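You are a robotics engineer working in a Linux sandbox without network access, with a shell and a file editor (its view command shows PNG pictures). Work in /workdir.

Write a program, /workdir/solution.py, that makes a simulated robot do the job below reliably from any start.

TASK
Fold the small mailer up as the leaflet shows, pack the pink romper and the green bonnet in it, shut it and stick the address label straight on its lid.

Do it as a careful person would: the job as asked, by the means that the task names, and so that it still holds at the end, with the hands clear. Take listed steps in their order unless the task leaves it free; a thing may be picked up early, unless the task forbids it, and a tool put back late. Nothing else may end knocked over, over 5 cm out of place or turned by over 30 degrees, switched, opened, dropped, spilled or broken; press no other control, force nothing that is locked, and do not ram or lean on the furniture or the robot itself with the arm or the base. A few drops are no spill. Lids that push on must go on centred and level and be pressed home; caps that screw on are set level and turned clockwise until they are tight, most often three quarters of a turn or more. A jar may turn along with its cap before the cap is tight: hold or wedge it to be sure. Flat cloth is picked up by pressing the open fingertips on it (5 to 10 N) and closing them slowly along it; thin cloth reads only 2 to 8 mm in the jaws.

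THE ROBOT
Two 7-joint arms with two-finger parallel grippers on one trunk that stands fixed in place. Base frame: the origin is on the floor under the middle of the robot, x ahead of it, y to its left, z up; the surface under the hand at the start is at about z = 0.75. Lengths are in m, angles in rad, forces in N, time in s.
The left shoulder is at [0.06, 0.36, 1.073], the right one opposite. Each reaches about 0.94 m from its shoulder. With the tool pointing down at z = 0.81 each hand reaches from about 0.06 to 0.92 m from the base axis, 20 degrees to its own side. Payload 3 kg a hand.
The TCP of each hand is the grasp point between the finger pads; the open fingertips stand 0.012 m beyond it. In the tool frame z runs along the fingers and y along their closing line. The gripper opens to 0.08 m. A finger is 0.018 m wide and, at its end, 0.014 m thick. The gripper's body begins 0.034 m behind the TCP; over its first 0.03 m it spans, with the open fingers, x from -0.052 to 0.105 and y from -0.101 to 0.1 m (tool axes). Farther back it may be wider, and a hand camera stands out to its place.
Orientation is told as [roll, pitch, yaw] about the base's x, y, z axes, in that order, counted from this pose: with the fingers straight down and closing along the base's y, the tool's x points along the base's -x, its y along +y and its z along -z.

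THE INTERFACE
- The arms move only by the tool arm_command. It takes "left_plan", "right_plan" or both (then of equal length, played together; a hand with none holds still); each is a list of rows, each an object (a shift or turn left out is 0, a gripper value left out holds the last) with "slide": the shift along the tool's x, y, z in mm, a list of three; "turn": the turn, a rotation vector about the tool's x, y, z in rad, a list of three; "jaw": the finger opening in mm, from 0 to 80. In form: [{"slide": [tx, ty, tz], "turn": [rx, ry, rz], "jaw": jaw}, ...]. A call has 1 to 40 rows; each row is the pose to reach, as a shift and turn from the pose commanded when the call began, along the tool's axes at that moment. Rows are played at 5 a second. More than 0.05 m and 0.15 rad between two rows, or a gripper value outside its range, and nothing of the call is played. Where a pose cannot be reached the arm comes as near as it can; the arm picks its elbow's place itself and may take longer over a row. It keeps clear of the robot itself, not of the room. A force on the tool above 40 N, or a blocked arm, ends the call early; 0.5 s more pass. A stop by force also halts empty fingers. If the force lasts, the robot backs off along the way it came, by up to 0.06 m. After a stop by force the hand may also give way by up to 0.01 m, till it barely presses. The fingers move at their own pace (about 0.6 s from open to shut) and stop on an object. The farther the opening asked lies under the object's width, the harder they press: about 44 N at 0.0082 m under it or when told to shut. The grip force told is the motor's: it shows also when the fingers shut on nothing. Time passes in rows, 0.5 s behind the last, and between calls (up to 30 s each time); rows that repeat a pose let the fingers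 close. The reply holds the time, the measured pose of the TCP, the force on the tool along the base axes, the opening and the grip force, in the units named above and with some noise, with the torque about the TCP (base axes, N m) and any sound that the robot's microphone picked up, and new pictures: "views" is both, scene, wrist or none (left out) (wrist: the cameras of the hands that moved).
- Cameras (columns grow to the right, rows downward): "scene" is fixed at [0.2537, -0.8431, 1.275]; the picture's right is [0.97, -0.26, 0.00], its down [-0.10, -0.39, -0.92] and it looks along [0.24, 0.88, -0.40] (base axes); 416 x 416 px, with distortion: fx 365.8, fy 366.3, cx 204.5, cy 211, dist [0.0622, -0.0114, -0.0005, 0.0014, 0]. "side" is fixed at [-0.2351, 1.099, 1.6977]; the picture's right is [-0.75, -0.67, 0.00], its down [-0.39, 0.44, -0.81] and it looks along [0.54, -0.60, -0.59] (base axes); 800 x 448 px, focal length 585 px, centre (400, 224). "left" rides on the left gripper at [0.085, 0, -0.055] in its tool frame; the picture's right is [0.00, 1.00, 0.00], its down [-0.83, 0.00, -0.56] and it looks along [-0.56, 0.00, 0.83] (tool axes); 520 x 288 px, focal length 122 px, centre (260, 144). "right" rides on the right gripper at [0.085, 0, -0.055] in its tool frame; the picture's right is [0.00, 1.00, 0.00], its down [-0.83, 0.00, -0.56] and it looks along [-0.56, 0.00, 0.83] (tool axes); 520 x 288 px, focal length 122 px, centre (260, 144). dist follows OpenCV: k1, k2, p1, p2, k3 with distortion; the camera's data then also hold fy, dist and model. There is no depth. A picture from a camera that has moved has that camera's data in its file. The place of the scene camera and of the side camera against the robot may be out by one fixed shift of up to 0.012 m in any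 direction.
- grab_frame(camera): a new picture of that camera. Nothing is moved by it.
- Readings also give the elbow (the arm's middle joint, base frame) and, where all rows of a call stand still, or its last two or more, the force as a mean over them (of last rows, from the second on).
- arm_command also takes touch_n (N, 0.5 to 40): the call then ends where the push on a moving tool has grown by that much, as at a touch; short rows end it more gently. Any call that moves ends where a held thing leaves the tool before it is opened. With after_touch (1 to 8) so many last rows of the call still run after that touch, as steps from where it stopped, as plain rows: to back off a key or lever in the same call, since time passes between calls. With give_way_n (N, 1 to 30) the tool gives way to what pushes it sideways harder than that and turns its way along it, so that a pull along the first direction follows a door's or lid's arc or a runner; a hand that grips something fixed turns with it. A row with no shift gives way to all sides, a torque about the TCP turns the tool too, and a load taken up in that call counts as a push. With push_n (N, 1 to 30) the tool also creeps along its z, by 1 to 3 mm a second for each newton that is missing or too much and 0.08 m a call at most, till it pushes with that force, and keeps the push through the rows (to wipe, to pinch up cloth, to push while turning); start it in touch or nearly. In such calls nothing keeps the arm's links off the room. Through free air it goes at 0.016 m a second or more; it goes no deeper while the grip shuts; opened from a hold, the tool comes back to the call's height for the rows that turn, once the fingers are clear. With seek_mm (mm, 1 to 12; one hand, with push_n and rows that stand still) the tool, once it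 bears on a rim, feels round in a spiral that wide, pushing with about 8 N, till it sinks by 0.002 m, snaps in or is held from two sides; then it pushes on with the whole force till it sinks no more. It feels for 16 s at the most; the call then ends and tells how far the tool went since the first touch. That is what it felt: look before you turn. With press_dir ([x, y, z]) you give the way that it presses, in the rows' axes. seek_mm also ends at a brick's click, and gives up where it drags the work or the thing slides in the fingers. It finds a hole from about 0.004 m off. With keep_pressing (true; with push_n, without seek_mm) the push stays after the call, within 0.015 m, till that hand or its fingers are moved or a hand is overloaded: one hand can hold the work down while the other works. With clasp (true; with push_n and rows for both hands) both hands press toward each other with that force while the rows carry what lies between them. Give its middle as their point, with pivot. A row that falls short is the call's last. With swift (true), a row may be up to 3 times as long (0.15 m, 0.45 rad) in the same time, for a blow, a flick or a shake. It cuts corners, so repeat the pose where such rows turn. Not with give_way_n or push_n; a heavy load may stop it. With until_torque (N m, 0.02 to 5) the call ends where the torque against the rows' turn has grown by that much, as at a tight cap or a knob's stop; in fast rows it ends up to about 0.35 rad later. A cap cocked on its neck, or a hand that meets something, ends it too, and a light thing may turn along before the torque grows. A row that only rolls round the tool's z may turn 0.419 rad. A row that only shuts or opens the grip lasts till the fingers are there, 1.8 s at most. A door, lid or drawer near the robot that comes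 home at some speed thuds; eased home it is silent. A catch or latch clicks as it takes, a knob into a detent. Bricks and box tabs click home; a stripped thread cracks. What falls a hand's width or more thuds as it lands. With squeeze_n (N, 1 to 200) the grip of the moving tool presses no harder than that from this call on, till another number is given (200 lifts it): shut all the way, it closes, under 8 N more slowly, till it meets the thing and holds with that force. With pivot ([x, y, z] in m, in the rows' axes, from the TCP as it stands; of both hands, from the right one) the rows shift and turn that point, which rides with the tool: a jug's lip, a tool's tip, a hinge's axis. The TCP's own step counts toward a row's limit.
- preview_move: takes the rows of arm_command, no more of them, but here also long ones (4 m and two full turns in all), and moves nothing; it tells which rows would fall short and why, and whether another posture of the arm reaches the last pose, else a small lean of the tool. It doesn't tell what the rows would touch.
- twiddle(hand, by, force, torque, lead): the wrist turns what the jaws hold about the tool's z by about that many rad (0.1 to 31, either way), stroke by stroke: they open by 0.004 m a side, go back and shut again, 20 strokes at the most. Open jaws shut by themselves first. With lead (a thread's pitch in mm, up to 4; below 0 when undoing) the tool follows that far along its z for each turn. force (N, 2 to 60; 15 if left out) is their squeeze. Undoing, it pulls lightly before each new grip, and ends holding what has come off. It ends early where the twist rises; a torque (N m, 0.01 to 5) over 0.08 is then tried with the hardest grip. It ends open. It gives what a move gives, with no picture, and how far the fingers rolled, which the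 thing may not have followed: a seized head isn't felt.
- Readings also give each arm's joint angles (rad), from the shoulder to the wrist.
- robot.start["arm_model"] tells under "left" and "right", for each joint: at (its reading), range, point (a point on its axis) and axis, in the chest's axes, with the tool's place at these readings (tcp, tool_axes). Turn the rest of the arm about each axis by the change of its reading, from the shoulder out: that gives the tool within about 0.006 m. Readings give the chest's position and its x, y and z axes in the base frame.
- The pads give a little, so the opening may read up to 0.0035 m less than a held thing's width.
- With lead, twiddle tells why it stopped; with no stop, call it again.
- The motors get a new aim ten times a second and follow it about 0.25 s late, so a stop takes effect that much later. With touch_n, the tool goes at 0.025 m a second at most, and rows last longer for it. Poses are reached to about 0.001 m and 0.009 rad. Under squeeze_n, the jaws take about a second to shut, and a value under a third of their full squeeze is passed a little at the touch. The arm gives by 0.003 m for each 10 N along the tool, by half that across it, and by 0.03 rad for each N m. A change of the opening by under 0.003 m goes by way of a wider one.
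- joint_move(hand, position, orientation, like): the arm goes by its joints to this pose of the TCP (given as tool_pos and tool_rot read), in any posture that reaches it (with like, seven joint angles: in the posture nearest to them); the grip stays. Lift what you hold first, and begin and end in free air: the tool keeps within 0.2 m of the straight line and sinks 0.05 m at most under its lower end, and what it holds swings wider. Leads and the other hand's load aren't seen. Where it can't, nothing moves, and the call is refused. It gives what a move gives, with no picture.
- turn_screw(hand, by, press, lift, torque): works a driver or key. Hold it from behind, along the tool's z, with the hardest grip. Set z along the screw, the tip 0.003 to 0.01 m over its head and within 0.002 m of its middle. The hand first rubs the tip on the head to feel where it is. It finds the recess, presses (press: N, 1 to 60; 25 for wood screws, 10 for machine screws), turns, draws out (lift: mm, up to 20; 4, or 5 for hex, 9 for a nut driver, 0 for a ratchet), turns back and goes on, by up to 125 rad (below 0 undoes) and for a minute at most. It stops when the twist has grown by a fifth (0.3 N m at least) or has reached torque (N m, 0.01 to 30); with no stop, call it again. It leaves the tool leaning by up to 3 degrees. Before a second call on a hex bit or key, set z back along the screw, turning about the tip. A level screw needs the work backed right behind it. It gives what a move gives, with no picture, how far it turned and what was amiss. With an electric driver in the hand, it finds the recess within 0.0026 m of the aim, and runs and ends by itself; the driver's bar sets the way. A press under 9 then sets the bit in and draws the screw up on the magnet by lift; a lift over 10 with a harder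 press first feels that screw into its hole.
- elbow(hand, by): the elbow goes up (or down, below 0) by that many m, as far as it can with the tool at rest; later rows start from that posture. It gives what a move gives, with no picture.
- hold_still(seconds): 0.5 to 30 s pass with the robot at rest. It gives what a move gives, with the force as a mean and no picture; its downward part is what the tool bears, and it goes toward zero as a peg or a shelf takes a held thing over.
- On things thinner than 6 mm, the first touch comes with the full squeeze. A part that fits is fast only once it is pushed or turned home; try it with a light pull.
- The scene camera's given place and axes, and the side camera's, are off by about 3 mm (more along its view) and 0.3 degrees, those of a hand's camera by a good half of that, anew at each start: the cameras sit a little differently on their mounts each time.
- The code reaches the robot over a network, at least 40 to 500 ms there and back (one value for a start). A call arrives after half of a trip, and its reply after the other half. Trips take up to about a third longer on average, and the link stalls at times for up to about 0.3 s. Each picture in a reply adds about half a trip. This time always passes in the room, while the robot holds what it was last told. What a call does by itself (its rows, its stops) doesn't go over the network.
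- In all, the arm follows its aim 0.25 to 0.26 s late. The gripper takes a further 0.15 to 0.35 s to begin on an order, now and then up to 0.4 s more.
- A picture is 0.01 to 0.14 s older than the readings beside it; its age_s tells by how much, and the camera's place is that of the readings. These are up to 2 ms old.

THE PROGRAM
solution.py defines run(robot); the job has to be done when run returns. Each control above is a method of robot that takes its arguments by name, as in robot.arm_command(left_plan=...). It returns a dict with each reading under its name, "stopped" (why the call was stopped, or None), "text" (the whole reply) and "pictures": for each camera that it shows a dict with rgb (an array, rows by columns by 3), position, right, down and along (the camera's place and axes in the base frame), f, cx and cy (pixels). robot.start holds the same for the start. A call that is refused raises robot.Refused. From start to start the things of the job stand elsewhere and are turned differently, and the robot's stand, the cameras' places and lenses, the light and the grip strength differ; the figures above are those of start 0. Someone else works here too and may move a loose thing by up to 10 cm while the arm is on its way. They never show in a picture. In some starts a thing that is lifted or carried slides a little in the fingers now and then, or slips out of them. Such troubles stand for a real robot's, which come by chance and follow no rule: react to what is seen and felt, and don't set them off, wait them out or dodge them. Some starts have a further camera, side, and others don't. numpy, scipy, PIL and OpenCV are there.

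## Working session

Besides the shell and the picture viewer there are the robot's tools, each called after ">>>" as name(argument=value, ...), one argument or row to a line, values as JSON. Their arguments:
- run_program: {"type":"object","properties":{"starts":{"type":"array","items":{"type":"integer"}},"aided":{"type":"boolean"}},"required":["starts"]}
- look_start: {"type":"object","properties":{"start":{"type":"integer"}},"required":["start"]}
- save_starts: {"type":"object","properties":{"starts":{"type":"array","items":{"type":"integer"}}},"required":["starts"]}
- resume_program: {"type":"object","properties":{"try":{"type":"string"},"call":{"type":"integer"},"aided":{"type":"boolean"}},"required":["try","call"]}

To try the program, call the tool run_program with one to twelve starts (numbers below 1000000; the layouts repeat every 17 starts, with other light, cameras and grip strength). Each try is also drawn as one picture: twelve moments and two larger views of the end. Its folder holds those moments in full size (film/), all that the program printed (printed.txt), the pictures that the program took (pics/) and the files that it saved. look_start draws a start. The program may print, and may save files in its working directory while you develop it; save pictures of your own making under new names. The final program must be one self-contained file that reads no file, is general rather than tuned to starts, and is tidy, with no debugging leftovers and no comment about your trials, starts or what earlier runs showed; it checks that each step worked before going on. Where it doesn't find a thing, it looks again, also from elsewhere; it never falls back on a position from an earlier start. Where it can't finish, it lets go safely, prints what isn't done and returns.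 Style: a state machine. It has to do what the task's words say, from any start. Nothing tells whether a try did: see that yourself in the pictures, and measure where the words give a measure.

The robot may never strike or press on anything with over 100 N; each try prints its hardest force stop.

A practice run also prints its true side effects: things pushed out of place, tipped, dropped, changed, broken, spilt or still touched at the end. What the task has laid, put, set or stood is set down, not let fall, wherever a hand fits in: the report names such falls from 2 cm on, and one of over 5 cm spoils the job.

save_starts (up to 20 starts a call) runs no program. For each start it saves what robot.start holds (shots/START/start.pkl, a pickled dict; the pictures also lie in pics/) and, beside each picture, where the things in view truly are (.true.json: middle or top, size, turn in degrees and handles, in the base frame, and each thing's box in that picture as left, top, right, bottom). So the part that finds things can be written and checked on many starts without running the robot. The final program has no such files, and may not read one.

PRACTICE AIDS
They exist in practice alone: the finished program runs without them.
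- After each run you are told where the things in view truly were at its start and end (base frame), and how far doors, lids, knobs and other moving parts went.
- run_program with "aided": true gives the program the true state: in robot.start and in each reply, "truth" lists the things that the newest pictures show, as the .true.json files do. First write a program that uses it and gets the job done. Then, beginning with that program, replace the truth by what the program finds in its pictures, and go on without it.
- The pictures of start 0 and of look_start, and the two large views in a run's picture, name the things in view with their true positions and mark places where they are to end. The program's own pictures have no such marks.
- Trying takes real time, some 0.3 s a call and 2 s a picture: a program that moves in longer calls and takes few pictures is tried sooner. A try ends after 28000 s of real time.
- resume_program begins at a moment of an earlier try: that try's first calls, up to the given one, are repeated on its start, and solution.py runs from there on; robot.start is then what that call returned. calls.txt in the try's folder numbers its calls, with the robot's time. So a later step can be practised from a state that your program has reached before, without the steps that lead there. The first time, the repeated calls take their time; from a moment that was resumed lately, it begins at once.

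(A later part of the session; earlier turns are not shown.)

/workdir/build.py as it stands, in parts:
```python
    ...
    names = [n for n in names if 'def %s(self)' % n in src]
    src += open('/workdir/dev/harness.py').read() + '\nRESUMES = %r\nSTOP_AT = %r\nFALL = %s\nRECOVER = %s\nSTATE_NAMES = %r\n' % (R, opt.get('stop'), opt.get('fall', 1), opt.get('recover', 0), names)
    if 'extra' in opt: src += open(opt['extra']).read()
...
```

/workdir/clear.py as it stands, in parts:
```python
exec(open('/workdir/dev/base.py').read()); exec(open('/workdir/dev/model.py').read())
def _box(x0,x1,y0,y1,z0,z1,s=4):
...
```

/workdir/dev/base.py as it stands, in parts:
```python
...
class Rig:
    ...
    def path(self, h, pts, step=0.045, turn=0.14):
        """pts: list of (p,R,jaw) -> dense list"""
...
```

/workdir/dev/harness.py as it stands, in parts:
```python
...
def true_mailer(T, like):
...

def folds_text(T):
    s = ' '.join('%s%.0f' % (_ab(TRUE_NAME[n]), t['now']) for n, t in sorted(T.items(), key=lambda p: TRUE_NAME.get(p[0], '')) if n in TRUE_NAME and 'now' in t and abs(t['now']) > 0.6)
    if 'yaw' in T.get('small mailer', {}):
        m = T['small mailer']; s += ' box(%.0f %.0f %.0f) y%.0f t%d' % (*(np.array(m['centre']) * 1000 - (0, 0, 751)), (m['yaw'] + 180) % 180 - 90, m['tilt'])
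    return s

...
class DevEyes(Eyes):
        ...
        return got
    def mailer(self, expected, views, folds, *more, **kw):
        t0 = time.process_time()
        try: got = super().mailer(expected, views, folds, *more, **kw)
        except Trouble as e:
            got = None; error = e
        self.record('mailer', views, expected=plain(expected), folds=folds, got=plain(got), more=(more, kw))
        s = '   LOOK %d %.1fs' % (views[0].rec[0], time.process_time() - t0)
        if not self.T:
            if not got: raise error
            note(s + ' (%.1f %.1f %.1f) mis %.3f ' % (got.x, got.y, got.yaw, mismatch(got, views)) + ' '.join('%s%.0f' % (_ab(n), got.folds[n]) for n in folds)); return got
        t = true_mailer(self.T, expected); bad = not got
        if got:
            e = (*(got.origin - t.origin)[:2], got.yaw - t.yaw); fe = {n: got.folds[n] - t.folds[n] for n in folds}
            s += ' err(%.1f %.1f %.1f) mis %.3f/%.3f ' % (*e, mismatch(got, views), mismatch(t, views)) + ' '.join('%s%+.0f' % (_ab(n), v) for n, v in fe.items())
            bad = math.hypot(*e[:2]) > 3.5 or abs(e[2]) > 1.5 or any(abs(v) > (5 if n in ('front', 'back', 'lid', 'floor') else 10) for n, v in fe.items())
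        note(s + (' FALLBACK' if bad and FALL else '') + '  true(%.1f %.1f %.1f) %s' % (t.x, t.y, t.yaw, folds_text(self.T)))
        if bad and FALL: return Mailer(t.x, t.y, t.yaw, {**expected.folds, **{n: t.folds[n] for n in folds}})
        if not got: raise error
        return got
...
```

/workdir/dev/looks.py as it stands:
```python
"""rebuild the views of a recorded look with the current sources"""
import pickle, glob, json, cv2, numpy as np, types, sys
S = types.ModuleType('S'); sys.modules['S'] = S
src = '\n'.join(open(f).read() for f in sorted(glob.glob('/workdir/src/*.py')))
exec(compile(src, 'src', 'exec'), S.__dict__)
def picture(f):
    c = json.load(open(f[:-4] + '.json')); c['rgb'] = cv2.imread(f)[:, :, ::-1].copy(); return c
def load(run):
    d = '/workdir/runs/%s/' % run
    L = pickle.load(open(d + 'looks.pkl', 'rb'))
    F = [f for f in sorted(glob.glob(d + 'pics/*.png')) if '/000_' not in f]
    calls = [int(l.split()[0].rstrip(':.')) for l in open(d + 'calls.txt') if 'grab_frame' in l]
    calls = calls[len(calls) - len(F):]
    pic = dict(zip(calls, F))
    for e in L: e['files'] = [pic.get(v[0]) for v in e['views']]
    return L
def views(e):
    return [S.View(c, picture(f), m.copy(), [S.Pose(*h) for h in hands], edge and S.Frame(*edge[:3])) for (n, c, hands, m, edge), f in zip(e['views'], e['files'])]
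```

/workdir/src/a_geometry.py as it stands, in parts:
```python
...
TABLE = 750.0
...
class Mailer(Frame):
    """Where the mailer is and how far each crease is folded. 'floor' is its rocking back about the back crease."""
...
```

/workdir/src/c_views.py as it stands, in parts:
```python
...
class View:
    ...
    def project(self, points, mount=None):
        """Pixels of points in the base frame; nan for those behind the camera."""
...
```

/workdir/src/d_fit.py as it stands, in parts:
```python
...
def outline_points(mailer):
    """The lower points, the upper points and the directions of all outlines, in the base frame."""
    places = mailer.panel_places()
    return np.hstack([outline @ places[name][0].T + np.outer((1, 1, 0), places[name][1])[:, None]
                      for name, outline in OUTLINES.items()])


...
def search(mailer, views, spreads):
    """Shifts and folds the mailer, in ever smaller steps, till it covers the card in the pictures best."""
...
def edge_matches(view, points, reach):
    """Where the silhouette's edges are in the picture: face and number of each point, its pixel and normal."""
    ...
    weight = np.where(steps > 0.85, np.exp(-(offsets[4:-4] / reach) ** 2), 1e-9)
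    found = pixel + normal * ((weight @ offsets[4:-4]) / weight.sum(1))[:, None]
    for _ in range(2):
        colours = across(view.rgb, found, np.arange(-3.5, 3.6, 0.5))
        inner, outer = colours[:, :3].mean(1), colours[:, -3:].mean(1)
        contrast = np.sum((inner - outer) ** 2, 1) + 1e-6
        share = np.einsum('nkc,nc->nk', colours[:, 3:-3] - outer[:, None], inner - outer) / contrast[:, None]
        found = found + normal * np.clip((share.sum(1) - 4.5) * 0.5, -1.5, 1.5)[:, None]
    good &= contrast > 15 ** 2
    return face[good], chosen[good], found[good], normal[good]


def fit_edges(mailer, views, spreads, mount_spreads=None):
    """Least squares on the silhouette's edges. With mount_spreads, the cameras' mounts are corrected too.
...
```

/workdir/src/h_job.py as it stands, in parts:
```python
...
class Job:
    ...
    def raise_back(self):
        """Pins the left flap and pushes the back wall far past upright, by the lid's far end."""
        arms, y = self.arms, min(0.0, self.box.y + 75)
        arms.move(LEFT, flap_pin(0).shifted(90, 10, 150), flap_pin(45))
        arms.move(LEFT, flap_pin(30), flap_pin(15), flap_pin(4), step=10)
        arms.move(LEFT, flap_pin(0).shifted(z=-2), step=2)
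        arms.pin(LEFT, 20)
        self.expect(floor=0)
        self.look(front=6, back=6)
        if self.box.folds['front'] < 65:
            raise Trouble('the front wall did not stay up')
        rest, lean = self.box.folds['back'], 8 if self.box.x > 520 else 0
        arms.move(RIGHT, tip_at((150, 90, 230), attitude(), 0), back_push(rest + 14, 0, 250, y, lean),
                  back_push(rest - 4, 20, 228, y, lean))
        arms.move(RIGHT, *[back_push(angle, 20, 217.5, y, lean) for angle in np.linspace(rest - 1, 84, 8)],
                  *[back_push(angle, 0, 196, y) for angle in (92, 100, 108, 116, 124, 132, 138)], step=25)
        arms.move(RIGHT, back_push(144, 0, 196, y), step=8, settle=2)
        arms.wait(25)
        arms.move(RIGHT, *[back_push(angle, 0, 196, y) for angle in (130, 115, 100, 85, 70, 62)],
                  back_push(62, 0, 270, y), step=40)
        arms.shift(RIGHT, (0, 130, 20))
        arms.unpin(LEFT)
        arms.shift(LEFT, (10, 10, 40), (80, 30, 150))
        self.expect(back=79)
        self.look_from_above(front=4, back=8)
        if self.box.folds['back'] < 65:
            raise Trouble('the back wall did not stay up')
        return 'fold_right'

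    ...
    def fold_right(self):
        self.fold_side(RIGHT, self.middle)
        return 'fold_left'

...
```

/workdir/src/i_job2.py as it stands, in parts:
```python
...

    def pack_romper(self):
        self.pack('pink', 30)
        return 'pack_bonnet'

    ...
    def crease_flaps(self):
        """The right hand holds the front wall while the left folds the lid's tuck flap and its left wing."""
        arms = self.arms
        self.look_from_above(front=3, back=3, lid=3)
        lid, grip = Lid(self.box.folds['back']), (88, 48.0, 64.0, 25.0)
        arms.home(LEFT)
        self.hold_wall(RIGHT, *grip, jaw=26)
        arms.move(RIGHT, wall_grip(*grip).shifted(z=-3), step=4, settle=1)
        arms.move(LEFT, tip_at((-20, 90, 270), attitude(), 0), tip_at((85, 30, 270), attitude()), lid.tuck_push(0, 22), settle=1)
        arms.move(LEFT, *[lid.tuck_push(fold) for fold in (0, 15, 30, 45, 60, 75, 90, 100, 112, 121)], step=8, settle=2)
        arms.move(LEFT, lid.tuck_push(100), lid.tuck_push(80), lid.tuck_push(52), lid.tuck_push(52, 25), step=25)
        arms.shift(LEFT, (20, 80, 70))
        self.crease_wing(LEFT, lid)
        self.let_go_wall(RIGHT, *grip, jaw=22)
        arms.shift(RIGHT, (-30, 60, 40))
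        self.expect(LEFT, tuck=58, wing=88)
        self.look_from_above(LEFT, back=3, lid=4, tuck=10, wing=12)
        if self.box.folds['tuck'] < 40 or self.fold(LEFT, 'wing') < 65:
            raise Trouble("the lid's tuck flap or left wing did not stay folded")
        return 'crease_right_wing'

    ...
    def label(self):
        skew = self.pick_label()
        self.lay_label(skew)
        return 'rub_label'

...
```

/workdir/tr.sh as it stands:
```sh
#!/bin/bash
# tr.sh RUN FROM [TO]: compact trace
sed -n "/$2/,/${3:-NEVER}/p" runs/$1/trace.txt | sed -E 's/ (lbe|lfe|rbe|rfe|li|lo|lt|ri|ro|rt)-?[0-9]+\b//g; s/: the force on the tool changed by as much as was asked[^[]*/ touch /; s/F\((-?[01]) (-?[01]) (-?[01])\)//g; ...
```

```bash
cd /workdir && W=260 ./tr.sh 069_start4 "== overhang" | tail -6; for s in 0 1 2 3 5 7 8 10 11 13 16; do grep -E "slide_blank" runs/069_start$s/trace.txt | sed -n 2,3p | cut -c1-125 | sed -E 's/ t[0-9]+ slide_blank:[0-9]+//'| tr '\n' ' '; echo; done; W=200 ./tr.sh 069_start0 "== raise_back" | head -8;  W=200 ./tr.sh 069_start10 "== overhang" "== crease_back" | grep -E "LOOK|slide"
```

```text
13 t15 overhang:1065  L(72.2 199.5 32.6)w0.0 R(68.8 -200.7 30.6)w0.0
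   LOOK 14 0.3s err(0.3 0.2 0.1) mis 0.002/0.002   true(397.0 -50.0 0.0)  box(397 -50 0) y0 t0
17 t18 slide_blank:1076  L(69.3 199.6 5.4)w0.0 R(70.6 -199.2 5.8)w0.0
18 t20 slide_blank:1077  L(69.8 200.0 0.6)w0.0 R(70.0 -200.4 0.5)w0.0 STOP stopped in row 6 (left hand): the force on the tool passed its limit at 40 N (the readings are from after the stop); the commanded pose is now the mea
!! TROUBLE stopped in row 6 (left hand): the force on the tool passed its limit at 40 N (the readings are from after the stop); the commanded pose is now the measured one
    box(397 -50 0) y0 t0
18  L(70.5 199.6 0.2)F(-1 0 2)w0.3 R(71.1 -199.6 0.7)F(1 -0 0)w0.0 19  L(62.1 199.8 0.2)F(-1 1 -0)w0.3 R(61.5 -198.9 0.7)F(0 1 0)w0.0  [ box(304 102 1) y0 t0] 
18  L(70.2 199.7 1.0)F(1 1 -0)w0.0 R(70.5 -198.9 0.5)F(-0 -0 0)w0.0 19  L(60.5 201.3 1.8)F(-0 1 -1)w0.0 R(61.4 -200.0 0.3)F(0 1 3)w0.0  [ box(550 -50 1) y0 t0] 
18  L(70.6 200.0 0.3)F(-2 0 1)w0.2 R(69.9 -199.9 0.3)F(-0 -1 1)w0.0 19  L(62.2 200.5 0.4)F(1 -1 -0)w0.2 R(60.8 -200.0 0.3)F(2 -1 4)w0.0  [ box(351 99 1) y0 t0] 
18  L(70.4 199.6 0.2)F(1 1 1)w0.1 R(70.6 -199.2 0.5)F(0 0 0)w0.0 19  L(62.2 199.0 0.3)F(1 -0 4)w0.1 R(62.5 -199.9 0.5)F(1 -0 2)w0.0  [ box(351 -100 1) y0 t0] 
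18  L(71.6 200.1 0.2)F(-1 -1 2)w0.0 R(70.6 -199.8 0.5)F(0 0 -1)w0.0 19  L(62.3 200.1 0.3)F(-1 1 1)w0.0 R(62.5 -199.6 0.3)F(2 -1 4)w0.0  [ box(501 -100 1) y0 t0] 
18  L(71.4 199.0 0.3)F(-0 0 2)w0.0 R(71.2 -199.9 0.2)F(-2 0 2)w0.0 19  L(62.3 199.1 0.4)F(-0 -0 -0)w0.0 R(62.2 -199.9 0.4)F(1 -1 4)w0.0  [ box(352 50 1) y0 t0] 
18  L(71.0 198.8 0.3)F(0 -0 1)w0.0 R(70.8 -199.2 0.3)F(-1 1 1)w0.0 19  L(62.1 199.3 0.4)F(1 -0 2)w0.0 R(62.0 -200.2 0.6)F(0 0 -0)w0.0  [ box(352 -50 1) y0 t0] 
18  L(72.6 199.0 0.6)F(0 -0 0)w0.2 R(71.4 -200.1 0.3)F(-0 0 1)w0.1 19  L(63.6 199.1 0.3)F(0 0 -0)w0.2 R(63.3 -200.2 0.5)F(0 0 0)w0.1  [ box(305 100 1) y0 t0] 
18  L(70.9 200.4 0.4)F(0 0 2)w0.1 R(70.5 -198.8 0.9)F(-0 0 -0)w0.0 19  L(62.9 199.2 1.2)F(1 0 -0)w0.1 R(61.8 -199.1 1.2)F(0 1 0)w0.0  [ box(351 101 1) y0 t0] 
18  L(70.2 199.1 0.2)F(-1 0 0)w0.0 R(70.1 -200.3 0.4)F(-1 0 2)w0.0 19  L(62.1 200.4 0.3)F(-0 -0 -1)w0.0 R(60.8 -200.5 0.7)F(1 -0 -1)w0.0  [ box(500 0 1) y0 t0] 
18  L(71.3 199.5 0.5)F(-0 -0 -0)w0.2 R(70.6 -200.6 0.5)F(0 1 -0)w0.4 19  L(62.0 199.6 0.4)F(1 0 -0)w0.2 R(62.0 -200.7 0.2)F(3 -1 3)w0.4  [ box(551 -50 1) y0 t0] 
== raise_back call 67 t=128 wall 186
68 t134 raise_back:1162  L(25.9 193.3 68.2)w65.6
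69 t136 raise_back:1163  L(0.3 191.0 11.9)w65.6  [ba28 fr82 box(480 103 4) y0 t4]
70 t138 raise_back:1164  L(0.7 190.4 5.3)F(-3 -2 7)w65.7  [ba28 fr82 box(480 103 1) y0 t0]
71 t139 raise_back:1165  L(0.7 190.4 5.1)F(-5 -2 20)w65.7
   LOOK 72 0.5s err(-1.3 -2.5 0.5) mis 0.005/0.001 fr-0 ba+0  true(480.3 102.9 0.1) ba28 fr82 box(480 103 1) y0 t0
75 t144 raise_back:1171  l(0.8 191.2 5.1)F(-5 -0 20)w65.7 R(265.9 3.3 73.8)w0.0  [lfe-1 box(480 103 1) y0 t0]
76 t149 raise_back:1173  l(0.9 191.4 5.1)F(-2 -2 20)w65.7 R(-14.7 0.4 180.0)w0.0 | right hand out of reach, approached as far as the arm can: row 23 (row 23: the arm would meet the other arm; short by
   LOOK 14 0.3s err(0.1 -0.6 0.1) mis 0.003/0.003   true(347.0 100.0 0.0)  box(347 100 0) y0 t0
17 t19 slide_blank:1076  L(71.9 199.0 5.8)w0.2 R(71.4 -200.9 4.9)w0.1
18 t21 slide_blank:1077  L(72.6 199.0 0.6)w0.2 R(71.4 -200.1 0.3)w0.1
19 t25 slide_blank:1080  L(63.6 199.1 0.3)w0.2 R(63.3 -200.2 0.5)w0.1  [ box(305 100 1) y0 t0]
   LOOK 21 0.4s err(0.2 -0.4 -0.0) mis 0.001/0.001   true(305.0 100.3 0.0)  box(305 100 1) y0 t0
   LOOK 25 0.2s err(0.3 -0.4 -0.0) mis 0.001/0.001   true(305.0 100.3 0.0)  box(305 100 1) y0 t0
28 t32 slide_blank:1076  L(71.0 199.5 5.3)w0.2 R(71.7 -200.7 8.1)w0.1
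29 t34 slide_blank:1077  L(72.0 198.8 0.3)w0.2 R(71.0 -201.1 0.3)w0.1
30 t36 slide_blank:1080  L(63.2 199.0 0.3)F(2 2 3)w0.2 R(62.7 -200.4 0.3)w0.1
   LOOK 32 0.4s err(-0.1 -0.6 0.0) mis 0.002/0.002   true(305.0 100.3 0.0)  box(305 100 1) y0 t0
```

```bash
cd /workdir && cat > dev/ov.py <<'EOF'
import sys; sys.path.insert(0,'/workdir/dev')
from looks import *
import re
H={}; exec(re.search(r"TRUE_NAME = .*?\ndef folds_text",open('/workdir/dev/harness.py').read(),re.S)[0].rsplit('\ndef folds_text')[0],S.__dict__)
def true(e): return S.true_mailer(e['truth'],S.Mailer(*e['expected']))
def overlay(v,M,k=4,pad=25,marks=None):
    P=S.outline_points(M); px=v.project(P[:2]).reshape(-1,2); ok=np.isfinite(px[:,0]); lo=np.maximum(0,px[ok].min(0)-pad).astype(int); hi=np.minimum(v.shape[::-1],px[ok].max(0)+pad).astype(int)
    im=cv2.resize(np.clip(v.rgb[lo[1]:hi[1],lo[0]:hi[0]]*1.3,0,255).astype(np.uint8),None,fx=k,fy=k,interpolation=cv2.INTER_CUBIC)
    for p in px[ok]: cv2.circle(im,tuple(((p-lo)*k).astype(int)),0,(0,255,255),-1)
    for p in S.edge_matches(v,P,3)[2]: cv2.circle(im,tuple(((p-lo)*k).astype(int)),1,(255,0,0),-1)
    return im
def hs(L):
    h=max(i.shape[0] for i in L); return np.hstack([np.pad(i,((0,h-i.shape[0]),(0,0),(0,0))) for i in L])
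def vs(L):
    w=max(i.shape[1] for i in L); return np.vstack([np.pad(i,((0,0),(0,w-i.shape[1]),(0,0))) for i in L])
EOF
python3 - <<'EOF'
import sys; sys.path.insert(0,'/workdir/dev')
from ov import *
L=[e for e in load('069_start3') if e['kind']=='mailer']
rows=[]
for e in (L[-5],L[-2]):
    V=views(e); t=true(e); print(e['state'],[v.mount.round(1).tolist() for v in V])
    rows.append(hs([overlay(v,t,4,15) for v in V]))
cv2.imwrite('v/a.png',vs(rows)[:,:,::-1])
EOF
```

```text
crease_flaps [[0.8, -1.3, 0.2, -0.2, -0.0, 0.0], [0.5, -1.2, 4.0, -0.0, -0.1, 0.1], [0.6, 14.1, -8.3, -0.1, -0.0, -0.1]]
shut [[0.8, -1.3, 0.2, -0.2, -0.0, 0.0], [0.5, -1.2, 4.0, -0.0, -0.1, 0.1], [0.6, 14.1, -8.3, -0.1, -0.0, -0.1]]
```

View /workdir/v/a.png

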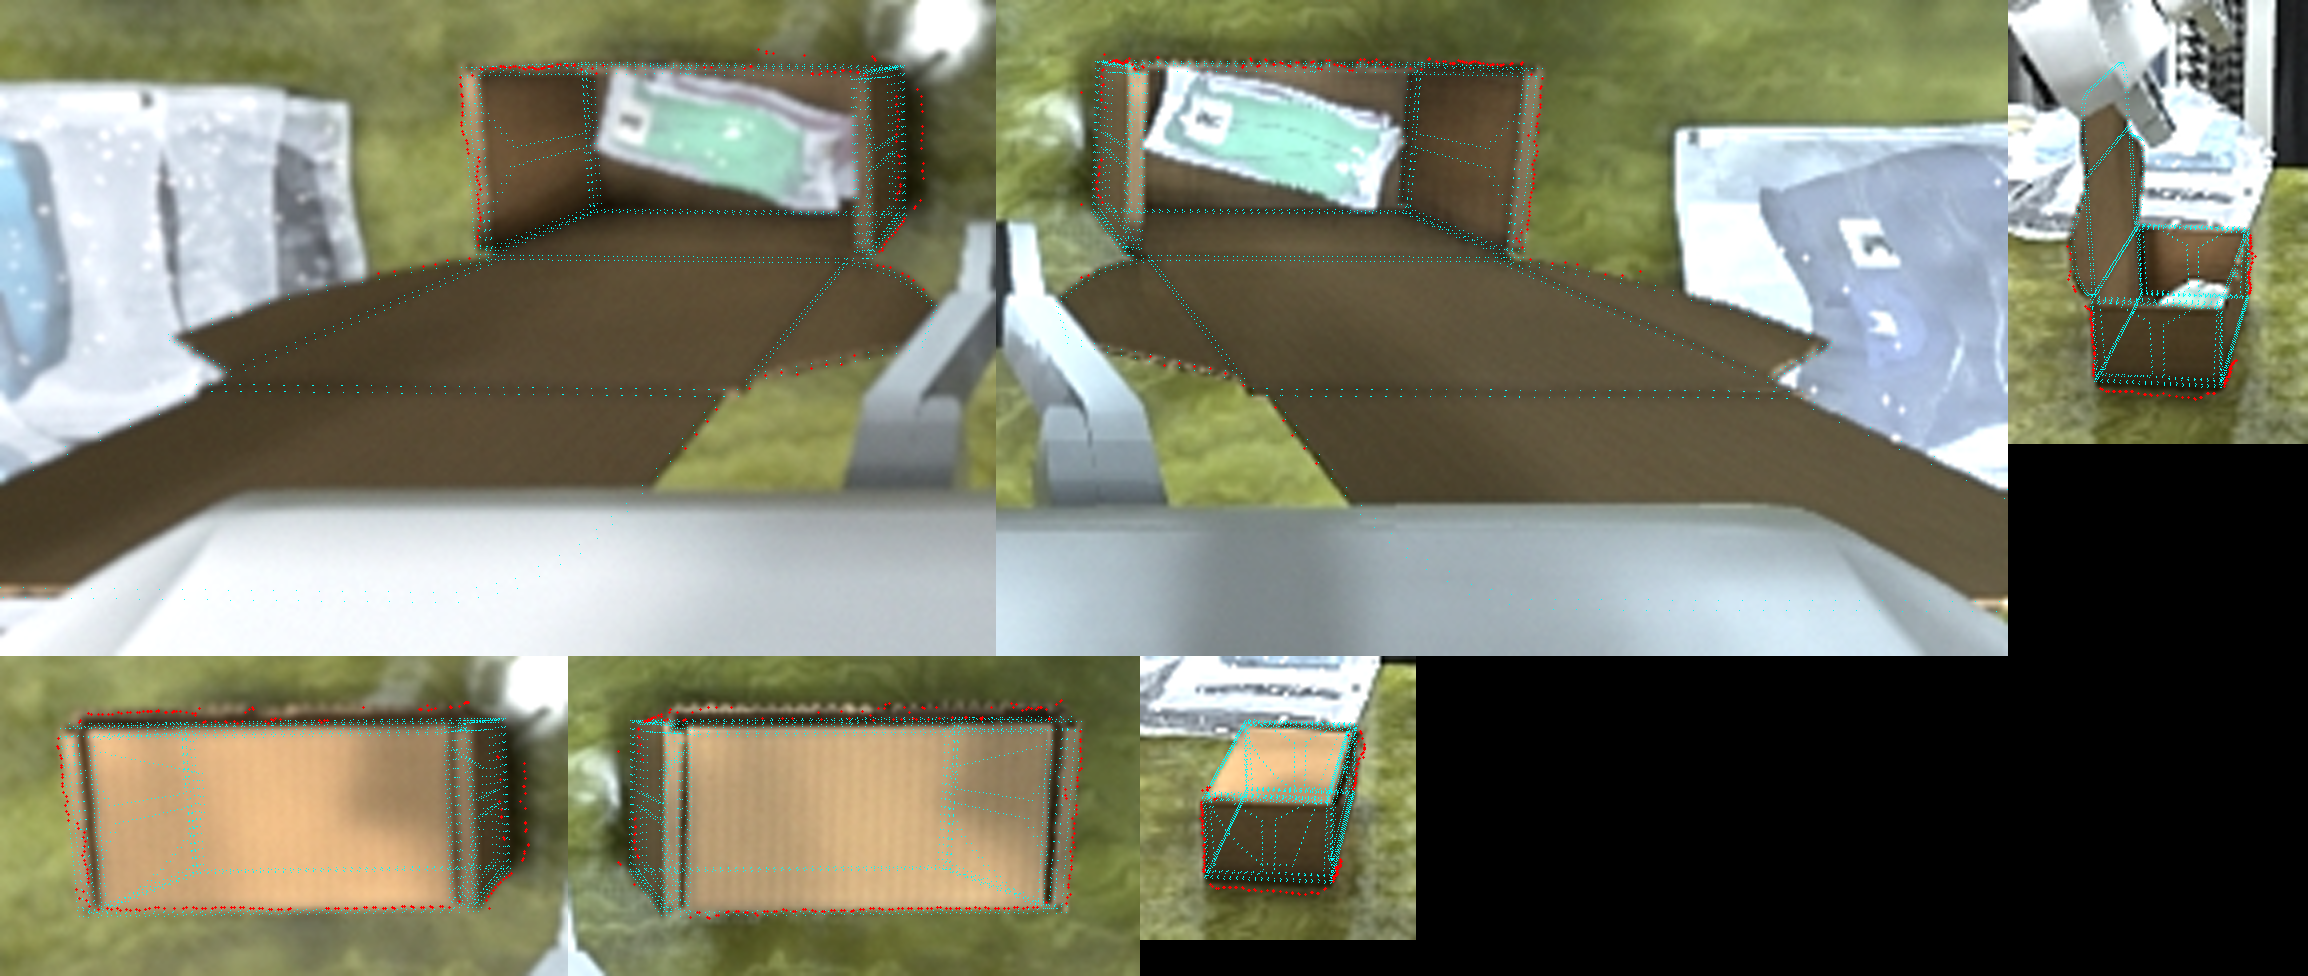

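```bash
cd /workdir && cat > dev/score.py <<'EOF'
import sys,glob,os; sys.path.insert(0,'/workdir/dev')
from ov import *
import collections
def cases(pattern, states=None):
    out=[]
    for d in sorted(glob.glob('/workdir/runs/'+pattern)):
        for k,e in enumerate(load(os.path.basename(d))):
            if e['kind']=='mailer' and e['truth'] and e['got'] and (not states or e['state'] in states): out.append((os.path.basename(d),k,e,views(e),true(e)))
    return out
def score(C,fit,verbose=False):
    by=collections.defaultdict(list)
    for run,k,e,V,t in C:
        m=fit(e,V); fe={n:m.folds[n]-t.folds[n] for n in e['folds']}
        key=e['state']+':'+'+'.join(''.join(w[:2] for w in n.split()) for n in e['folds'])
        by[key].append([m.x-t.x,m.y-t.y,m.yaw-t.yaw,*fe.values()])
    for key,v in by.items():
        v=np.array(v); print('%-42s n%-2d mean %s max %s'%(key,len(v),' '.join('%5.1f'%x for x in v.mean(0)),' '.join('%4.1f'%x for x in abs(v).max(0))))
def refit(e,V): return S.fit_edges(S.Mailer(*e['got']),V,{**S.SETTLED,**e['folds']})[0]
EOF
cat > /tmp/s1.py <<'EOF'
import sys; sys.path.insert(0,'/workdir/dev')
from score import *
C=cases('069_start*',('fold_right','fold_left','pack_romper','pack_bonnet','crease_flaps','crease_right_wing','shut','rub_label','raise_back'))+cases('068*')
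print(len(C)); score(C,lambda e,V:S.Mailer(*e['got']))
src=open('/workdir/src/d_fit.py').read()
for name,new in (('shadow','    good &= (contrast > 15 ** 2) & (outer[:, 1] > 0.65 * np.median(view.rgb[view.table][:, 1]))'),
                 ('foot','    good &= (contrast > 15 ** 2) & ((points[face, chosen, 2] > TABLE + 12) | (inner.sum(1) > outer.sum(1)))')):
    exec(src.replace('    good &= contrast > 15 ** 2',new),S.__dict__); print(name); score(C,refit)
EOF
time python3 /tmp/s1.py
```

```text
68
raise_back:fr+ba                           n18 mean  -0.7  -0.9  -0.0  -0.3   0.1 max  3.3  3.1  0.6  3.3 12.3
fold_right:ba                              n7  mean  -0.7   0.4  -0.2   0.4 max  1.7  1.5  0.4  1.1
fold_right:ba+rifrea+ribaea                n5  mean   0.6  -0.2   0.3  -1.1   0.7   3.9 max  1.1  0.7  0.4  1.7  3.1  6.3
fold_right:riou                            n5  mean   0.0   0.3  -0.1   1.5 max  0.5  0.7  0.3  1.8
fold_right:fr+ba+riou                      n5  mean  -0.6   0.8  -0.1  -2.9   0.5   1.0 max  1.7  2.9  0.6  4.5  8.4  4.5
fold_left:ba                               n4  mean  -0.8   0.3  -0.1   0.8 max  1.4  1.3  0.5  1.1
fold_left:ba+lefrea+lebaea                 n4  mean   0.7   0.3  -0.2   0.4  -0.0   1.4 max  2.0  0.6  0.4  1.1  0.2  2.6
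fold_left:leou                             n4  mean  -0.0  -0.1   0.2   2.0 max  0.5  0.6  0.3  2.3
fold_left:fr+ba+leou                       n4  mean   1.0   1.9  -0.2   2.7  -1.2   1.6 max  2.1  3.3  0.7  3.1  1.7  2.5
pack_romper:fr+ba                          n3  mean   0.5   2.0  -0.1   0.4  -0.2 max  1.2  2.4  0.6  1.0  0.3
pack_bonnet:fr+ba                          n1  mean  -0.6   2.5   0.4   0.8   0.7 max  0.6  2.5  0.4  0.8  0.7
crease_flaps:fr+ba+li                      n1  mean  -0.2   3.3   0.2  -0.6  -0.2   1.0 max  0.2  3.3  0.2  0.6  0.2  1.0
crease_flaps:ba+li+tu+lewi                 n1  mean  -0.6   2.6   0.1   0.0  -0.8   4.9   3.4 max  0.6  2.6  0.1  0.0  0.8  4.9  3.4
crease_right_wing:ba+li+tu+riwi            n1  mean  -0.1   1.5  -0.1   2.3   3.5   3.1  -3.2 max  0.1  1.5  0.1  2.3  3.5  3.1  3.2
shut:fr+li                                 n1  mean  -2.4   4.3  -0.1  -2.0  -0.4 max  2.4  4.3  0.1  2.0  0.4
rub_label:li                               n3  mean  -2.2   1.6   0.3   0.7 max  2.4  3.4  0.8  2.9
shut:fr+ba+li                              n1  mean   1.0   1.8   0.1   0.6   5.7  -4.7 max  1.0  1.8  0.1  0.6  5.7  4.7
shadow
raise_back:fr+ba                           n18 mean  -0.9  -0.2   0.0   0.3  -0.4 max  2.5  1.6  0.6  4.2 12.6
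fold_right:ba                              n7  mean  -0.8   0.4  -0.1   0.3 max  1.6  1.3  0.2  0.9
fold_right:ba+rifrea+ribaea                n5  mean   0.5  -0.2   0.3  -1.3   0.4   4.3 max  0.9  0.7  0.4  2.0  2.6  7.1
fold_right:riou                            n5  mean  -0.0   0.1  -0.1   1.6 max  0.4  0.7  0.3  1.9
fold_right:fr+ba+riou                      n5  mean  -0.9   0.7  -0.1  -2.0   0.3   1.1 max  1.6  2.7  0.8  4.5  8.7  4.0
fold_left:ba                               n4  mean  -0.7  -0.5  -0.1   0.6 max  1.7  1.1  0.4  1.0
fold_left:ba+lefrea+lebaea                 n4  mean   0.1  -0.3  -0.4  -0.9  -0.0   1.8 max  0.8  0.5  0.7  1.8  0.2  3.7
fold_left:leou                             n4  mean  -0.1  -0.5   0.2   1.8 max  0.8  1.0  0.4  2.1
fold_left:fr+ba+leou                       n4  mean   1.2   1.5  -0.2   2.9  -1.2   1.3 max  2.3  3.0  0.9  3.1  1.7  2.4
pack_romper:fr+ba                          n3  mean   0.7   1.6  -0.1   0.4  -0.2 max  1.4  2.2  0.7  1.3  0.3
pack_bonnet:fr+ba                          n1  mean  -0.6   2.3   0.4   0.8   0.7 max  0.6  2.3  0.4  0.8  0.7
crease_flaps:fr+ba+li                      n1  mean   0.4   2.8   0.1  -1.1   0.3   0.4 max  0.4  2.8  0.1  1.1  0.3  0.4
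crease_flaps:ba+li+tu+lewi                 n1  mean  -0.5   2.5  -0.0   0.1  -0.7   5.2   3.8 max  0.5  2.5  0.0  0.1  0.7  5.2  3.8
crease_right_wing:ba+li+tu+riwi            n1  mean  -0.6   1.4   0.0   1.6   4.5   3.2  -2.2 max  0.6  1.4  0.0  1.6  4.5  3.2  2.2
shut:fr+li                                 n1  mean  -2.4   3.6  -0.2  -2.1  -0.4 max  2.4  3.6  0.2  2.1  0.4
rub_label:li                               n3  mean  -2.8   1.5   0.4   0.3 max  3.0  3.6  0.9  5.5
shut:fr+ba+li                              n1  mean  -0.6   1.3   0.3   0.7   4.3  -7.0 max  0.6  1.3  0.3  0.7  4.3  7.0
foot
raise_back:fr+ba                           n18 mean  -0.1  -1.0   0.0  -0.8   0.3 max  3.1  3.2  0.5  4.2 12.3
fold_right:ba                              n7  mean  -0.7   0.4  -0.2   0.4 max  1.7  1.4  0.4  1.1
fold_right:ba+rifrea+ribaea                n5  mean   0.6  -0.2   0.3  -1.0   0.3   4.4 max  1.1  0.7  0.4  1.7  2.4  7.0
fold_right:riou                            n5  mean   0.1   0.3  -0.2   1.5 max  0.5  0.6  0.3  1.8
fold_right:fr+ba+riou                      n5  mean   0.2   0.9   0.1  -3.9   0.9   0.8 max  0.8  3.6  0.4  5.6  7.8  5.2
fold_left:ba                               n4  mean   0.6   0.7   0.2   1.2 max  1.6  1.3  0.6  1.7
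fold_left:ba+lefrea+lebaea                 n4  mean   1.2   0.6  -0.1   0.9  -0.0   3.2 max  2.3  0.8  0.3  2.0  0.2  5.6
fold_left:leou                             n4  mean   0.4   0.1   0.3   2.1 max  1.0  0.7  0.5  2.4
fold_left:fr+ba+leou                       n4  mean   1.6   1.3  -0.2   2.5  -1.0   1.1 max  3.1  2.7  0.8  2.8  1.6  2.1
pack_romper:fr+ba                          n3  mean   0.9   1.8  -0.1   0.0  -0.0 max  1.6  2.3  0.6  0.9  0.3
pack_bonnet:fr+ba                          n1  mean  -0.5   2.5   0.3   0.6   0.8 max  0.5  2.5  0.3  0.6  0.8
crease_flaps:fr+ba+li                      n1  mean   0.5   2.8   0.1  -1.5   0.5   0.2 max  0.5  2.8  0.1  1.5  0.5  0.2
crease_flaps:ba+li+tu+lewi                 n1  mean  -0.3   2.3  -0.1   0.1  -0.8   5.3   3.7 max  0.3  2.3  0.1  0.1  0.8  5.3  3.7
crease_right_wing:ba+li+tu+riwi            n1  mean   0.1   1.1  -0.2   2.5   3.5   3.3  -2.4 max  0.1  1.1  0.2  2.5  3.5  3.3  2.4
shut:fr+li                                 n1  mean  -2.4   3.4  -0.1  -1.8  -0.7 max  2.4  3.4  0.1  1.8  0.7
rub_label:li                               n3  mean  -1.9   1.5   0.2   1.2 max  2.4  3.1  0.7  4.3
shut:fr+ba+li                              n1  mean   3.1   2.1  -0.1  -0.7   7.4  -4.8 max  3.1  2.1  0.1  0.7  7.4  4.8
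real	0m23.958s
user	0m22.196s
sys	0m1.843s
```

```bash
cd /workdir && cat > /tmp/s2.py <<'EOF'
import sys; sys.path.insert(0,'/workdir/dev')
from score import *
C=cases('069_start*',('fold_left','pack_romper','pack_bonnet','crease_flaps','shut','rub_label'))+cases('068*')
N=[s+' '+n for s in('right','left') for n in('outer','top','inner')]
for run,k,e,V,t in C:
    if t.folds['left outer']>70:
        m=S.Mailer(*e['got']); tt=S.fit_edges(t,V,S.SETTLED)[0]
        each=[round(S.fit_edges(t,[v],{'y':4})[0].y-t.y,1) for v in V]
        print(run,e['state'],'true',[round(t.folds[n]) for n in N],'mine',[round(m.folds[n]) for n in N],'err y %.1f; with true folds %.1f'%(m.y-t.y,tt.y-t.y),each)
EOF
python3 /tmp/s2.py
```

```text
069_start1 fold_left true [90, 82, 97, 90, 88, 91] mine [90, 86, 92, 90, 86, 92] err y 0.0; with true folds 0.2 [np.float64(0.5), np.float64(0.1), np.float64(8.3)]
069_start3 fold_left true [90, 83, 97, 90, 88, 91] mine [88, 86, 92, 92, 86, 92] err y 3.3; with true folds 1.2 [np.float64(1.1), np.float64(1.2), np.float64(11.0)]
069_start3 pack_romper true [88, 83, 92, 90, 88, 91] mine [88, 86, 92, 92, 86, 92] err y 2.4; with true folds 1.1 [np.float64(3.0), np.float64(-0.7), np.float64(9.9)]
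069_start3 pack_bonnet true [88, 83, 92, 90, 88, 91] mine [88, 86, 92, 92, 86, 92] err y 2.5; with true folds 1.4 [np.float64(2.7), np.float64(0.3), np.float64(8.0)]
069_start3 crease_flaps true [90, 83, 97, 90, 88, 91] mine [88, 86, 92, 92, 86, 92] err y 3.3; with true folds 1.4 [np.float64(1.4), np.float64(0.9), np.float64(9.3)]
069_start3 crease_flaps true [90, 82, 97, 90, 88, 92] mine [88, 86, 92, 92, 86, 92] err y 2.6; with true folds 1.1 [np.float64(1.2), np.float64(0.9), np.float64(9.6)]
069_start3 shut true [90, 83, 97, 90, 88, 92] mine [88, 86, 92, 92, 86, 92] err y 4.3; with true folds 2.2 [np.float64(1.7), np.float64(1.0), np.float64(8.6)]
069_start3 rub_label true [90, 82, 97, 90, 87, 92] mine [88, 86, 92, 92, 86, 92] err y 3.4; with true folds 1.2 [np.float64(-0.9), np.float64(1.1), np.float64(7.7)]
069_start7 fold_left true [90, 82, 97, 90, 88, 91] mine [90, 86, 92, 92, 86, 92] err y 3.0; with true folds 1.4 [np.float64(2.7), np.float64(0.4), np.float64(10.5)]
069_start7 pack_romper true [90, 82, 92, 90, 88, 91] mine [90, 86, 92, 92, 86, 92] err y 2.2; with true folds 0.6 [np.float64(0.6), np.float64(-0.3), np.float64(9.8)]
069_start8 fold_left true [90, 82, 97, 90, 84, 95] mine [90, 86, 92, 91, 86, 92] err y 1.4; with true folds 0.5 [np.float64(0.7), np.float64(0.5), np.float64(9.0)]
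069_start8 pack_romper true [90, 82, 92, 90, 84, 95] mine [90, 86, 92, 91, 86, 92] err y 1.5; with true folds 1.0 [np.float64(0.9), np.float64(-1.5), np.float64(9.0)]
068_start9 shut true [90, 83, 96, 90, 87, 92] mine [90, 86, 92, 90, 86, 92] err y 1.8; with true folds 0.8 [np.float64(-0.1), np.float64(1.6), np.float64(-1.3)]
068_start9 rub_label true [90, 83, 96, 90, 87, 92] mine [90, 86, 92, 90, 86, 92] err y 0.6; with true folds 0.6 [np.float64(-0.0), np.float64(1.5), np.float64(-0.9)]
068_start9 rub_label true [90, 83, 96, 90, 87, 92] mine [90, 86, 92, 90, 86, 92] err y 0.7; with true folds 0.7 [np.float64(0.3), np.float64(1.2), np.float64(-1.2)]
```

```bash
cd /workdir && grep -H "LOOK" runs/069_start*/trace.txt | grep -E "ba[+-]([4-9]|1[0-9])" | cut -c1-190; for s in 1 3 7 13; do W=170 ./tr.sh 069_start$s "== raise_back" "== fold_right" | grep -E "raise_back:11(65|7[3-9])|LOOK"; echo; done
```

```text
runs/069_start3/trace.txt:   LOOK 148 0.6s err(-0.2 2.7 0.5) mis 0.001/0.032 fr-4 ba+4 ro-1  true(552.5 -97.8 0.0) lbe-1 lfe-1 li1 rbe89 rfe89 ri96 ro90 rt83 box(552 -98 0) y0 t0
runs/069_start5/trace.txt:   LOOK 77 0.7s err(-0.4 0.5 0.3) mis 0.001/0.041 fr-0 ba-12  true(498.1 -101.1 -1.0) lbe-1 lfe-1 rbe-1 rfe-1 box(498 -101 0) y-1 t0
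runs/069_start5/trace.txt:   LOOK 139 0.8s err(-0.4 -2.9 0.1) mis 0.003/0.059 fr-5 ba-8 ro+4  true(553.6 -94.4 1.0) lbe-1 lfe-1 li1 rbe78 rfe84 ri63 ro50 rt51 box(554 -94 0) y1 t0
62 t117 raise_back:1165  L(-0.4 192.1 5.0)F(-6 2 20)w65.7
   LOOK 63 0.6s err(0.2 -1.7 -0.3) mis 0.012/0.009 fr-1 ba+0  true(548.2 -50.3 -0.1) ba29 fr82 box(548 -50 1) y0 t0
67 t129 raise_back:1173  l(-2.3 192.9 5.0)F(-5 1 20)w65.7 R(-85.1 1.3 132.1)F(-0 -0 2)w0.1  [ba133 fr82 LID7 tu3 box(547 -51 0) y0 t0]
68 t130 raise_back:1175  l(-2.3 192.9 5.0)F(-5 1 19)w65.7 R(-98.1 0.7 115.6)w0.1  [fr82 LID11 tu3 box(547 -51 1) y0 t0]
69 t156 raise_back:1176 hold_still l(-2.0 192.9 5.0)F(-5 1 19)w65.7  [fr82 LID11 tu3 box(547 -51 1) y0 t0]
70 t159 raise_back:1177  l(-1.9 192.9 5.0)F(-3 0 18)w65.8 R(183.1 -3.4 241.2)w0.1  [ba80 fr82 LID1 tu2 box(547 -51 1) y0 t0]
71 t160 raise_back:1179  l(-1.9 192.9 5.0)F(-3 1 19)w65.8 R(181.9 -130.6 258.0)w0.1
   LOOK 77 0.6s err(-0.1 -0.7 -0.4) mis 0.004/0.003 fr+0 ba+1  true(547.0 -50.0 0.0) tu2 box(547 -50 0) y0 t0

71 t143 raise_back:1165  L(-0.9 191.1 5.1)F(-6 3 20)w66.1  [ba28 fr82 box(500 -100 1) y0 t0]
   LOOK 72 0.6s err(-0.1 -0.5 0.4) mis 0.003/0.002 fr-2 ba+0  true(500.3 -100.3 -0.5) ba28 fr82 box(500 -100 1) y0 t0
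76 t154 raise_back:1173  l(-3.1 191.5 5.1)F(-5 2 19)w66.1 R(-88.7 25.9 132.8)w0.0  [ba133 fr82 LID8 tu3 box(499 -101 1) y-1 t0]
77 t156 raise_back:1175  l(-3.1 191.5 5.1)F(-5 2 20)w66.1 R(-101.5 24.8 116.6)w0.0  [ba136 fr82 LID12 tu3 box(499 -101 1) y-1 t0]
78 t182 raise_back:1176 hold_still l(-3.1 191.3 5.2)F(-5 1 20)w66.1  [ba137 fr82 LID11 tu3 box(499 -101 1) y-1 t0]
79 t185 raise_back:1177  l(-3.0 191.3 5.2)F(-4 2 19)w66.1 R(184.3 25.5 239.2)w0.0  [ba80 fr82 LID1 tu2 box(499 -101 1) y-1 t0]
80 t187 raise_back:1179  l(-3.0 191.3 5.2)F(-5 1 21)w66.1 R(185.4 -104.2 259.4)w0.0
   LOOK 86 0.7s err(-0.4 -0.3 0.5) mis 0.002/0.002 fr+0 ba+2  true(499.0 -100.0 -1.0) tu2 box(499 -100 0) y-1 t0

71 t130 raise_back:1165  L(1.4 192.7 5.1)F(-4 -0 18)w66.4
   LOOK 72 0.6s err(2.1 -1.8 -0.1) mis 0.003/0.001 fr-3 ba+2  true(501.3 51.9 0.1) ba27 fr82 box(501 52 1) y0 t0
76 t141 raise_back:1173  l(-3.4 193.7 5.1)F(-5 -1 20)w66.5 R(-86.8 0.9 131.3)w0.0  [ba132 fr82 LID8 tu3 box(500 52 1) y0 t0]
77 t142 raise_back:1175  l(-3.4 193.7 5.1)F(-5 -1 19)w66.5 R(-99.0 1.0 115.7)w0.0  [fr82 LID11 tu3 box(500 52 1) y0 t0]
78 t168 raise_back:1176 hold_still l(-3.2 193.7 5.1)F(-4 -1 19)w66.4 r(-99.0 1.1 115.9)F(2 1 1)w0.0  [fr82 LID10 tu3 box(500 52 1) y0 t0]
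79 t172 raise_back:1177  l(-3.2 193.7 5.1)F(-4 -0 22)w66.5 R(185.7 -0.2 239.3)w0.0  [ba79 fr82 LID1 tu2 box(501 52 1) y0 t0]
80 t174 raise_back:1179  l(-3.2 193.7 5.1)F(-4 1 22)w66.5 R(185.9 -129.7 259.4)w0.0
   LOOK 86 0.5s err(0.6 -0.6 -0.3) mis 0.000/0.001 fr+3 ba+1  true(500.0 52.0 0.0) tu2 box(500 52 0) y0 t0

62 t125 raise_back:1165  L(1.7 192.5 5.2)F(-5 1 18)w65.7
   LOOK 63 0.6s err(-1.0 -0.9 0.2) mis 0.008/0.009 fr-1 ba+0  true(499.7 1.9 -1.3) ba28 fr81 box(500 2 1) y-1 t0
67 t136 raise_back:1173  l(0.3 193.4 5.2)F(-3 -1 21)w65.8 R(-87.4 1.6 132.2)w0.1  [ba133 fr81 LID7 tu3 box(499 2 1) y-1 t0]
68 t138 raise_back:1175  l(0.3 193.4 5.2)F(-3 -0 20)w65.8 R(-100.3 0.9 116.3)w0.1  [fr81 LID12 tu3 box(499 2 1) y-1 t0]
69 t164 raise_back:1176 hold_still l(0.6 193.4 5.1)F(-3 -1 21)w65.8  [fr81 LID11 tu3 box(499 2 1) y-1 t0]
70 t167 raise_back:1177  l(0.6 193.4 5.1)F(-4 -1 18)w65.8 R(186.1 -2.9 239.8)w0.1  [ba80 fr81 LID1 tu2 box(499 2 1) y-1 t0]
71 t169 raise_back:1179  l(0.7 193.4 5.1)F(-2 -1 21)w65.8 R(185.0 -125.9 258.9)w0.1  [ba80 fr81 LID1 tu2 box(499 2 1) y-1 t0]
   LOOK 77 0.6s err(-1.5 -0.2 -0.3) mis 0.003/0.003 fr+0 ba+1  true(499.0 2.0 -1.0) tu2 box(499 2 0) y-1 t0
```

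```bash
cd /workdir && W=200 ./tr.sh 069_start5 "== raise_back" "fold_ears:1229" | cut -c1-200; for s in 4 8 16; do W=170 ./tr.sh 069_start$s "== raise_back" "== fold_right" | grep -E "raise_back:11(7[3-7])"; done; grep -E "^(105|104|11[0-9]) |LOOK 10" runs/069_start5/trace.txt | grep -oE "(rbe|rfe)[0-9]+" | tr '\n' ' '
```

```text
== raise_back call 58 t=100 wall 151
59 t105 raise_back:1162  L(24.6 192.2 68.4)w65.8
60 t107 raise_back:1163  L(-0.5 191.7 11.2)w65.8  [ba27 fr82 box(500 -101 4) y-1 t4]
61 t109 raise_back:1164  L(-0.0 193.0 5.3)F(-2 1 6)w65.8  [ba27 fr82 box(500 -101 1) y-1 t0]
62 t111 raise_back:1165  L(0.0 193.0 5.0)F(-5 2 19)w65.8
   LOOK 63 0.6s err(-0.8 -1.0 0.2) mis 0.009/0.006 fr-0 ba+0  true(499.7 -100.6 -0.7) ba27 fr82 box(500 -101 1) y-1 t0
66 t115 raise_back:1171  l(-2.8 194.1 5.0)F(-7 3 19)w65.8 R(266.4 31.0 70.5)w0.1  [ba27 fr82 box(500 -101 1) y-1 t0]
67 t121 raise_back:1173  l(-2.6 193.9 5.0)F(-5 2 20)w65.8 R(-87.3 25.2 131.7)F(2 -0 0)w0.1  [ba133 fr82 LID8 tu3 box(498 -101 1) y-1 t0]
68 t123 raise_back:1175  l(-2.5 193.9 5.0)F(-5 2 20)w65.8 R(-100.1 25.3 116.6)w0.1  [ba136 fr82 LID12 tu3 box(498 -101 1) y-1 t0]
69 t148 raise_back:1176 hold_still l(-2.2 193.6 5.0)F(-5 1 20)w65.8  [ba137 fr82 LID11 tu3 box(498 -101 1) y-1 t0]
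70 t151 raise_back:1177  l(-2.2 193.6 5.0)F(-3 4 20)w65.9 R(184.7 25.9 238.7)w0.1  [ba66 fr82 tu1 box(498 -101 1) y-1 t0]
71 t153 raise_back:1179  l(-2.2 193.6 5.0)F(-3 2 18)w65.9 R(186.1 -103.3 259.6)w0.1  [ba66 fr82 tu1 box(499 -101 1) y-1 t0]
72 t154 raise_back:1180  L(-3.6 193.6 13.3)w65.8  [ba66 fr82 tu1 box(498 -101 0) y-1 t0]
73 t156 raise_back:1181  L(77.4 223.9 162.9)w65.8  [ba66 tu1 box(498 -101 0) y-1 t0]
76 t163 lfa:995  L(-19.7 189.7 216.3)w0.0 R(-20.1 -190.6 216.6)w0.1  [lbe-1 box(498 -101 0) y-1 t0]
   LOOK 77 0.7s err(-0.4 0.5 0.3) mis 0.001/0.041 fr-0 ba-12  true(498.1 -101.1 -1.0) box(498 -101 0) y-1 t0
== fold_right call 79 t=163 wall 240
80 t166 fold_side:1201  R(1.1 -230.1 260.8)w0.1  [lbe-1 tu1 box(498 -101 0) y-1 t0]
81 t169 hold_wall:1001  L(-62.1 76.3 78.3)w35.8  [ba66 fr82 tu1 box(498 -101 0) y-1 t0]
82 t170 hold_wall:1002  L(-55.1 70.2 39.0)w35.8  [ba66 fr82 box(498 -101 0) y-1 t0]
83 t172 hold_wall:1003  L(-55.0 70.2 39.1)w2.6  [ba67 fr81 box(497 -101 1) y-1 t0]
84 t173 hold_wall:1004  L(-57.0 70.0 38.7)w2.6  [ba67 fr78 box(497 -101 1) y-1 t0]
85 t173 carry:1017  L(-56.9 70.0 40.7)w2.6  [ba67 fr77 box(497 -101 2) y-1 t1]
86 t174 carry:1019  L(-55.9 69.4 40.5)w2.6  [ba67 fr77 box(556 -101 2) y0 t1]
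87 t176 carry:1020  L(-56.0 70.2 38.5)F(-1 0 8)w2.6  [ba67 fr78 box(556 -101 1) y0 t0]
88 t178 fold_side:1204  l(-55.9 70.1 38.5)F(-1 -0 8)w2.6 R(-19.6 -199.2 199.0)w0.1
   LOOK 89 0.4s err(-1.2 1.0 -0.1) mis 0.013/0.015 ba+0  true(555.7 -100.8 -0.1) ba67 fr78 box(556 -101 1) y0 t0
92 t180 fold_side:1206 joint_move l(-55.5 69.4 38.4)F(-2 -0 8)w2.6 r(-34.0 -120.5 258.3)w0.1
93 t182 fold_ears:1228  l(-55.5 69.6 38.4)F(-2 2 11)w2.6 R(-81.4 -150.3 25.6)w0.1  [ba67 fr78 box(556 -101 0) y0 t0]
94 t186 fold_ears:1229  l(-55.2 70.5 38.6)F(-0 2 8)w2.6 R(-26.4 -99.8 34.4)w0.1  [ba67 fr77 box(557 -99 1) y0 t0]
76 t142 raise_back:1173  l(-3.6 192.4 5.2)F(-4 2 21)w66.3 R(-88.8 0.7 133.1)w0.2  [ba133 fr82 LID8 tu3 box(499 -52 1) y-1 t0]
77 t143 raise_back:1175  l(-3.6 192.4 5.2)F(-3 3 20)w66.3 R(-102.3 0.7 116.2)w0.2  [fr82 LID12 tu3 box(499 -52 1) y-1 t0]
78 t169 raise_back:1176 hold_still l(-3.4 192.3 5.3)F(-4 2 20)w66.3  [fr82 LID11 tu3 box(499 -52 1) y-1 t0]
79 t172 raise_back:1177  l(-3.4 192.3 5.3)F(-4 2 20)w66.3 R(181.7 0.9 238.4)w0.2  [ba80 fr82 LID1 tu2 box(500 -52 1) y-1 t0]
67 t121 raise_back:1173  l(-2.4 193.1 5.1)F(-5 1 20)w65.9 R(-87.4 0.6 130.9)w0.0  [ba134 fr82 LID7 tu3 box(549 -49 1) y-1 t0]
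68 t123 raise_back:1175  l(-2.4 193.1 5.1)F(-5 2 20)w65.9 R(-99.6 0.8 115.7)w0.0  [fr82 LID12 tu3 box(549 -49 1) y-1 t0]
69 t148 raise_back:1176 hold_still l(-2.2 193.0 5.2)F(-5 1 19)w65.9 r(-99.5 0.8 115.7)F(1 -0 2)w0.0  [fr82 LID11 tu3 box(550 -49 1) y-1 t0]
70 t152 raise_back:1177  l(-2.1 193.0 5.2)F(-4 1 19)w66.0 R(184.8 -0.0 241.4)w0.0  [ba80 fr82 LID1 tu2 box(550 -49 0) y-1 t0]
rbe77 rfe84 rbe77 rfe84 rbe77 rfe84 rbe77 rfe84 rbe87 rfe88 rbe87 rfe89 rbe85 rfe88 rbe90 rfe90 rbe90 rfe90 
```

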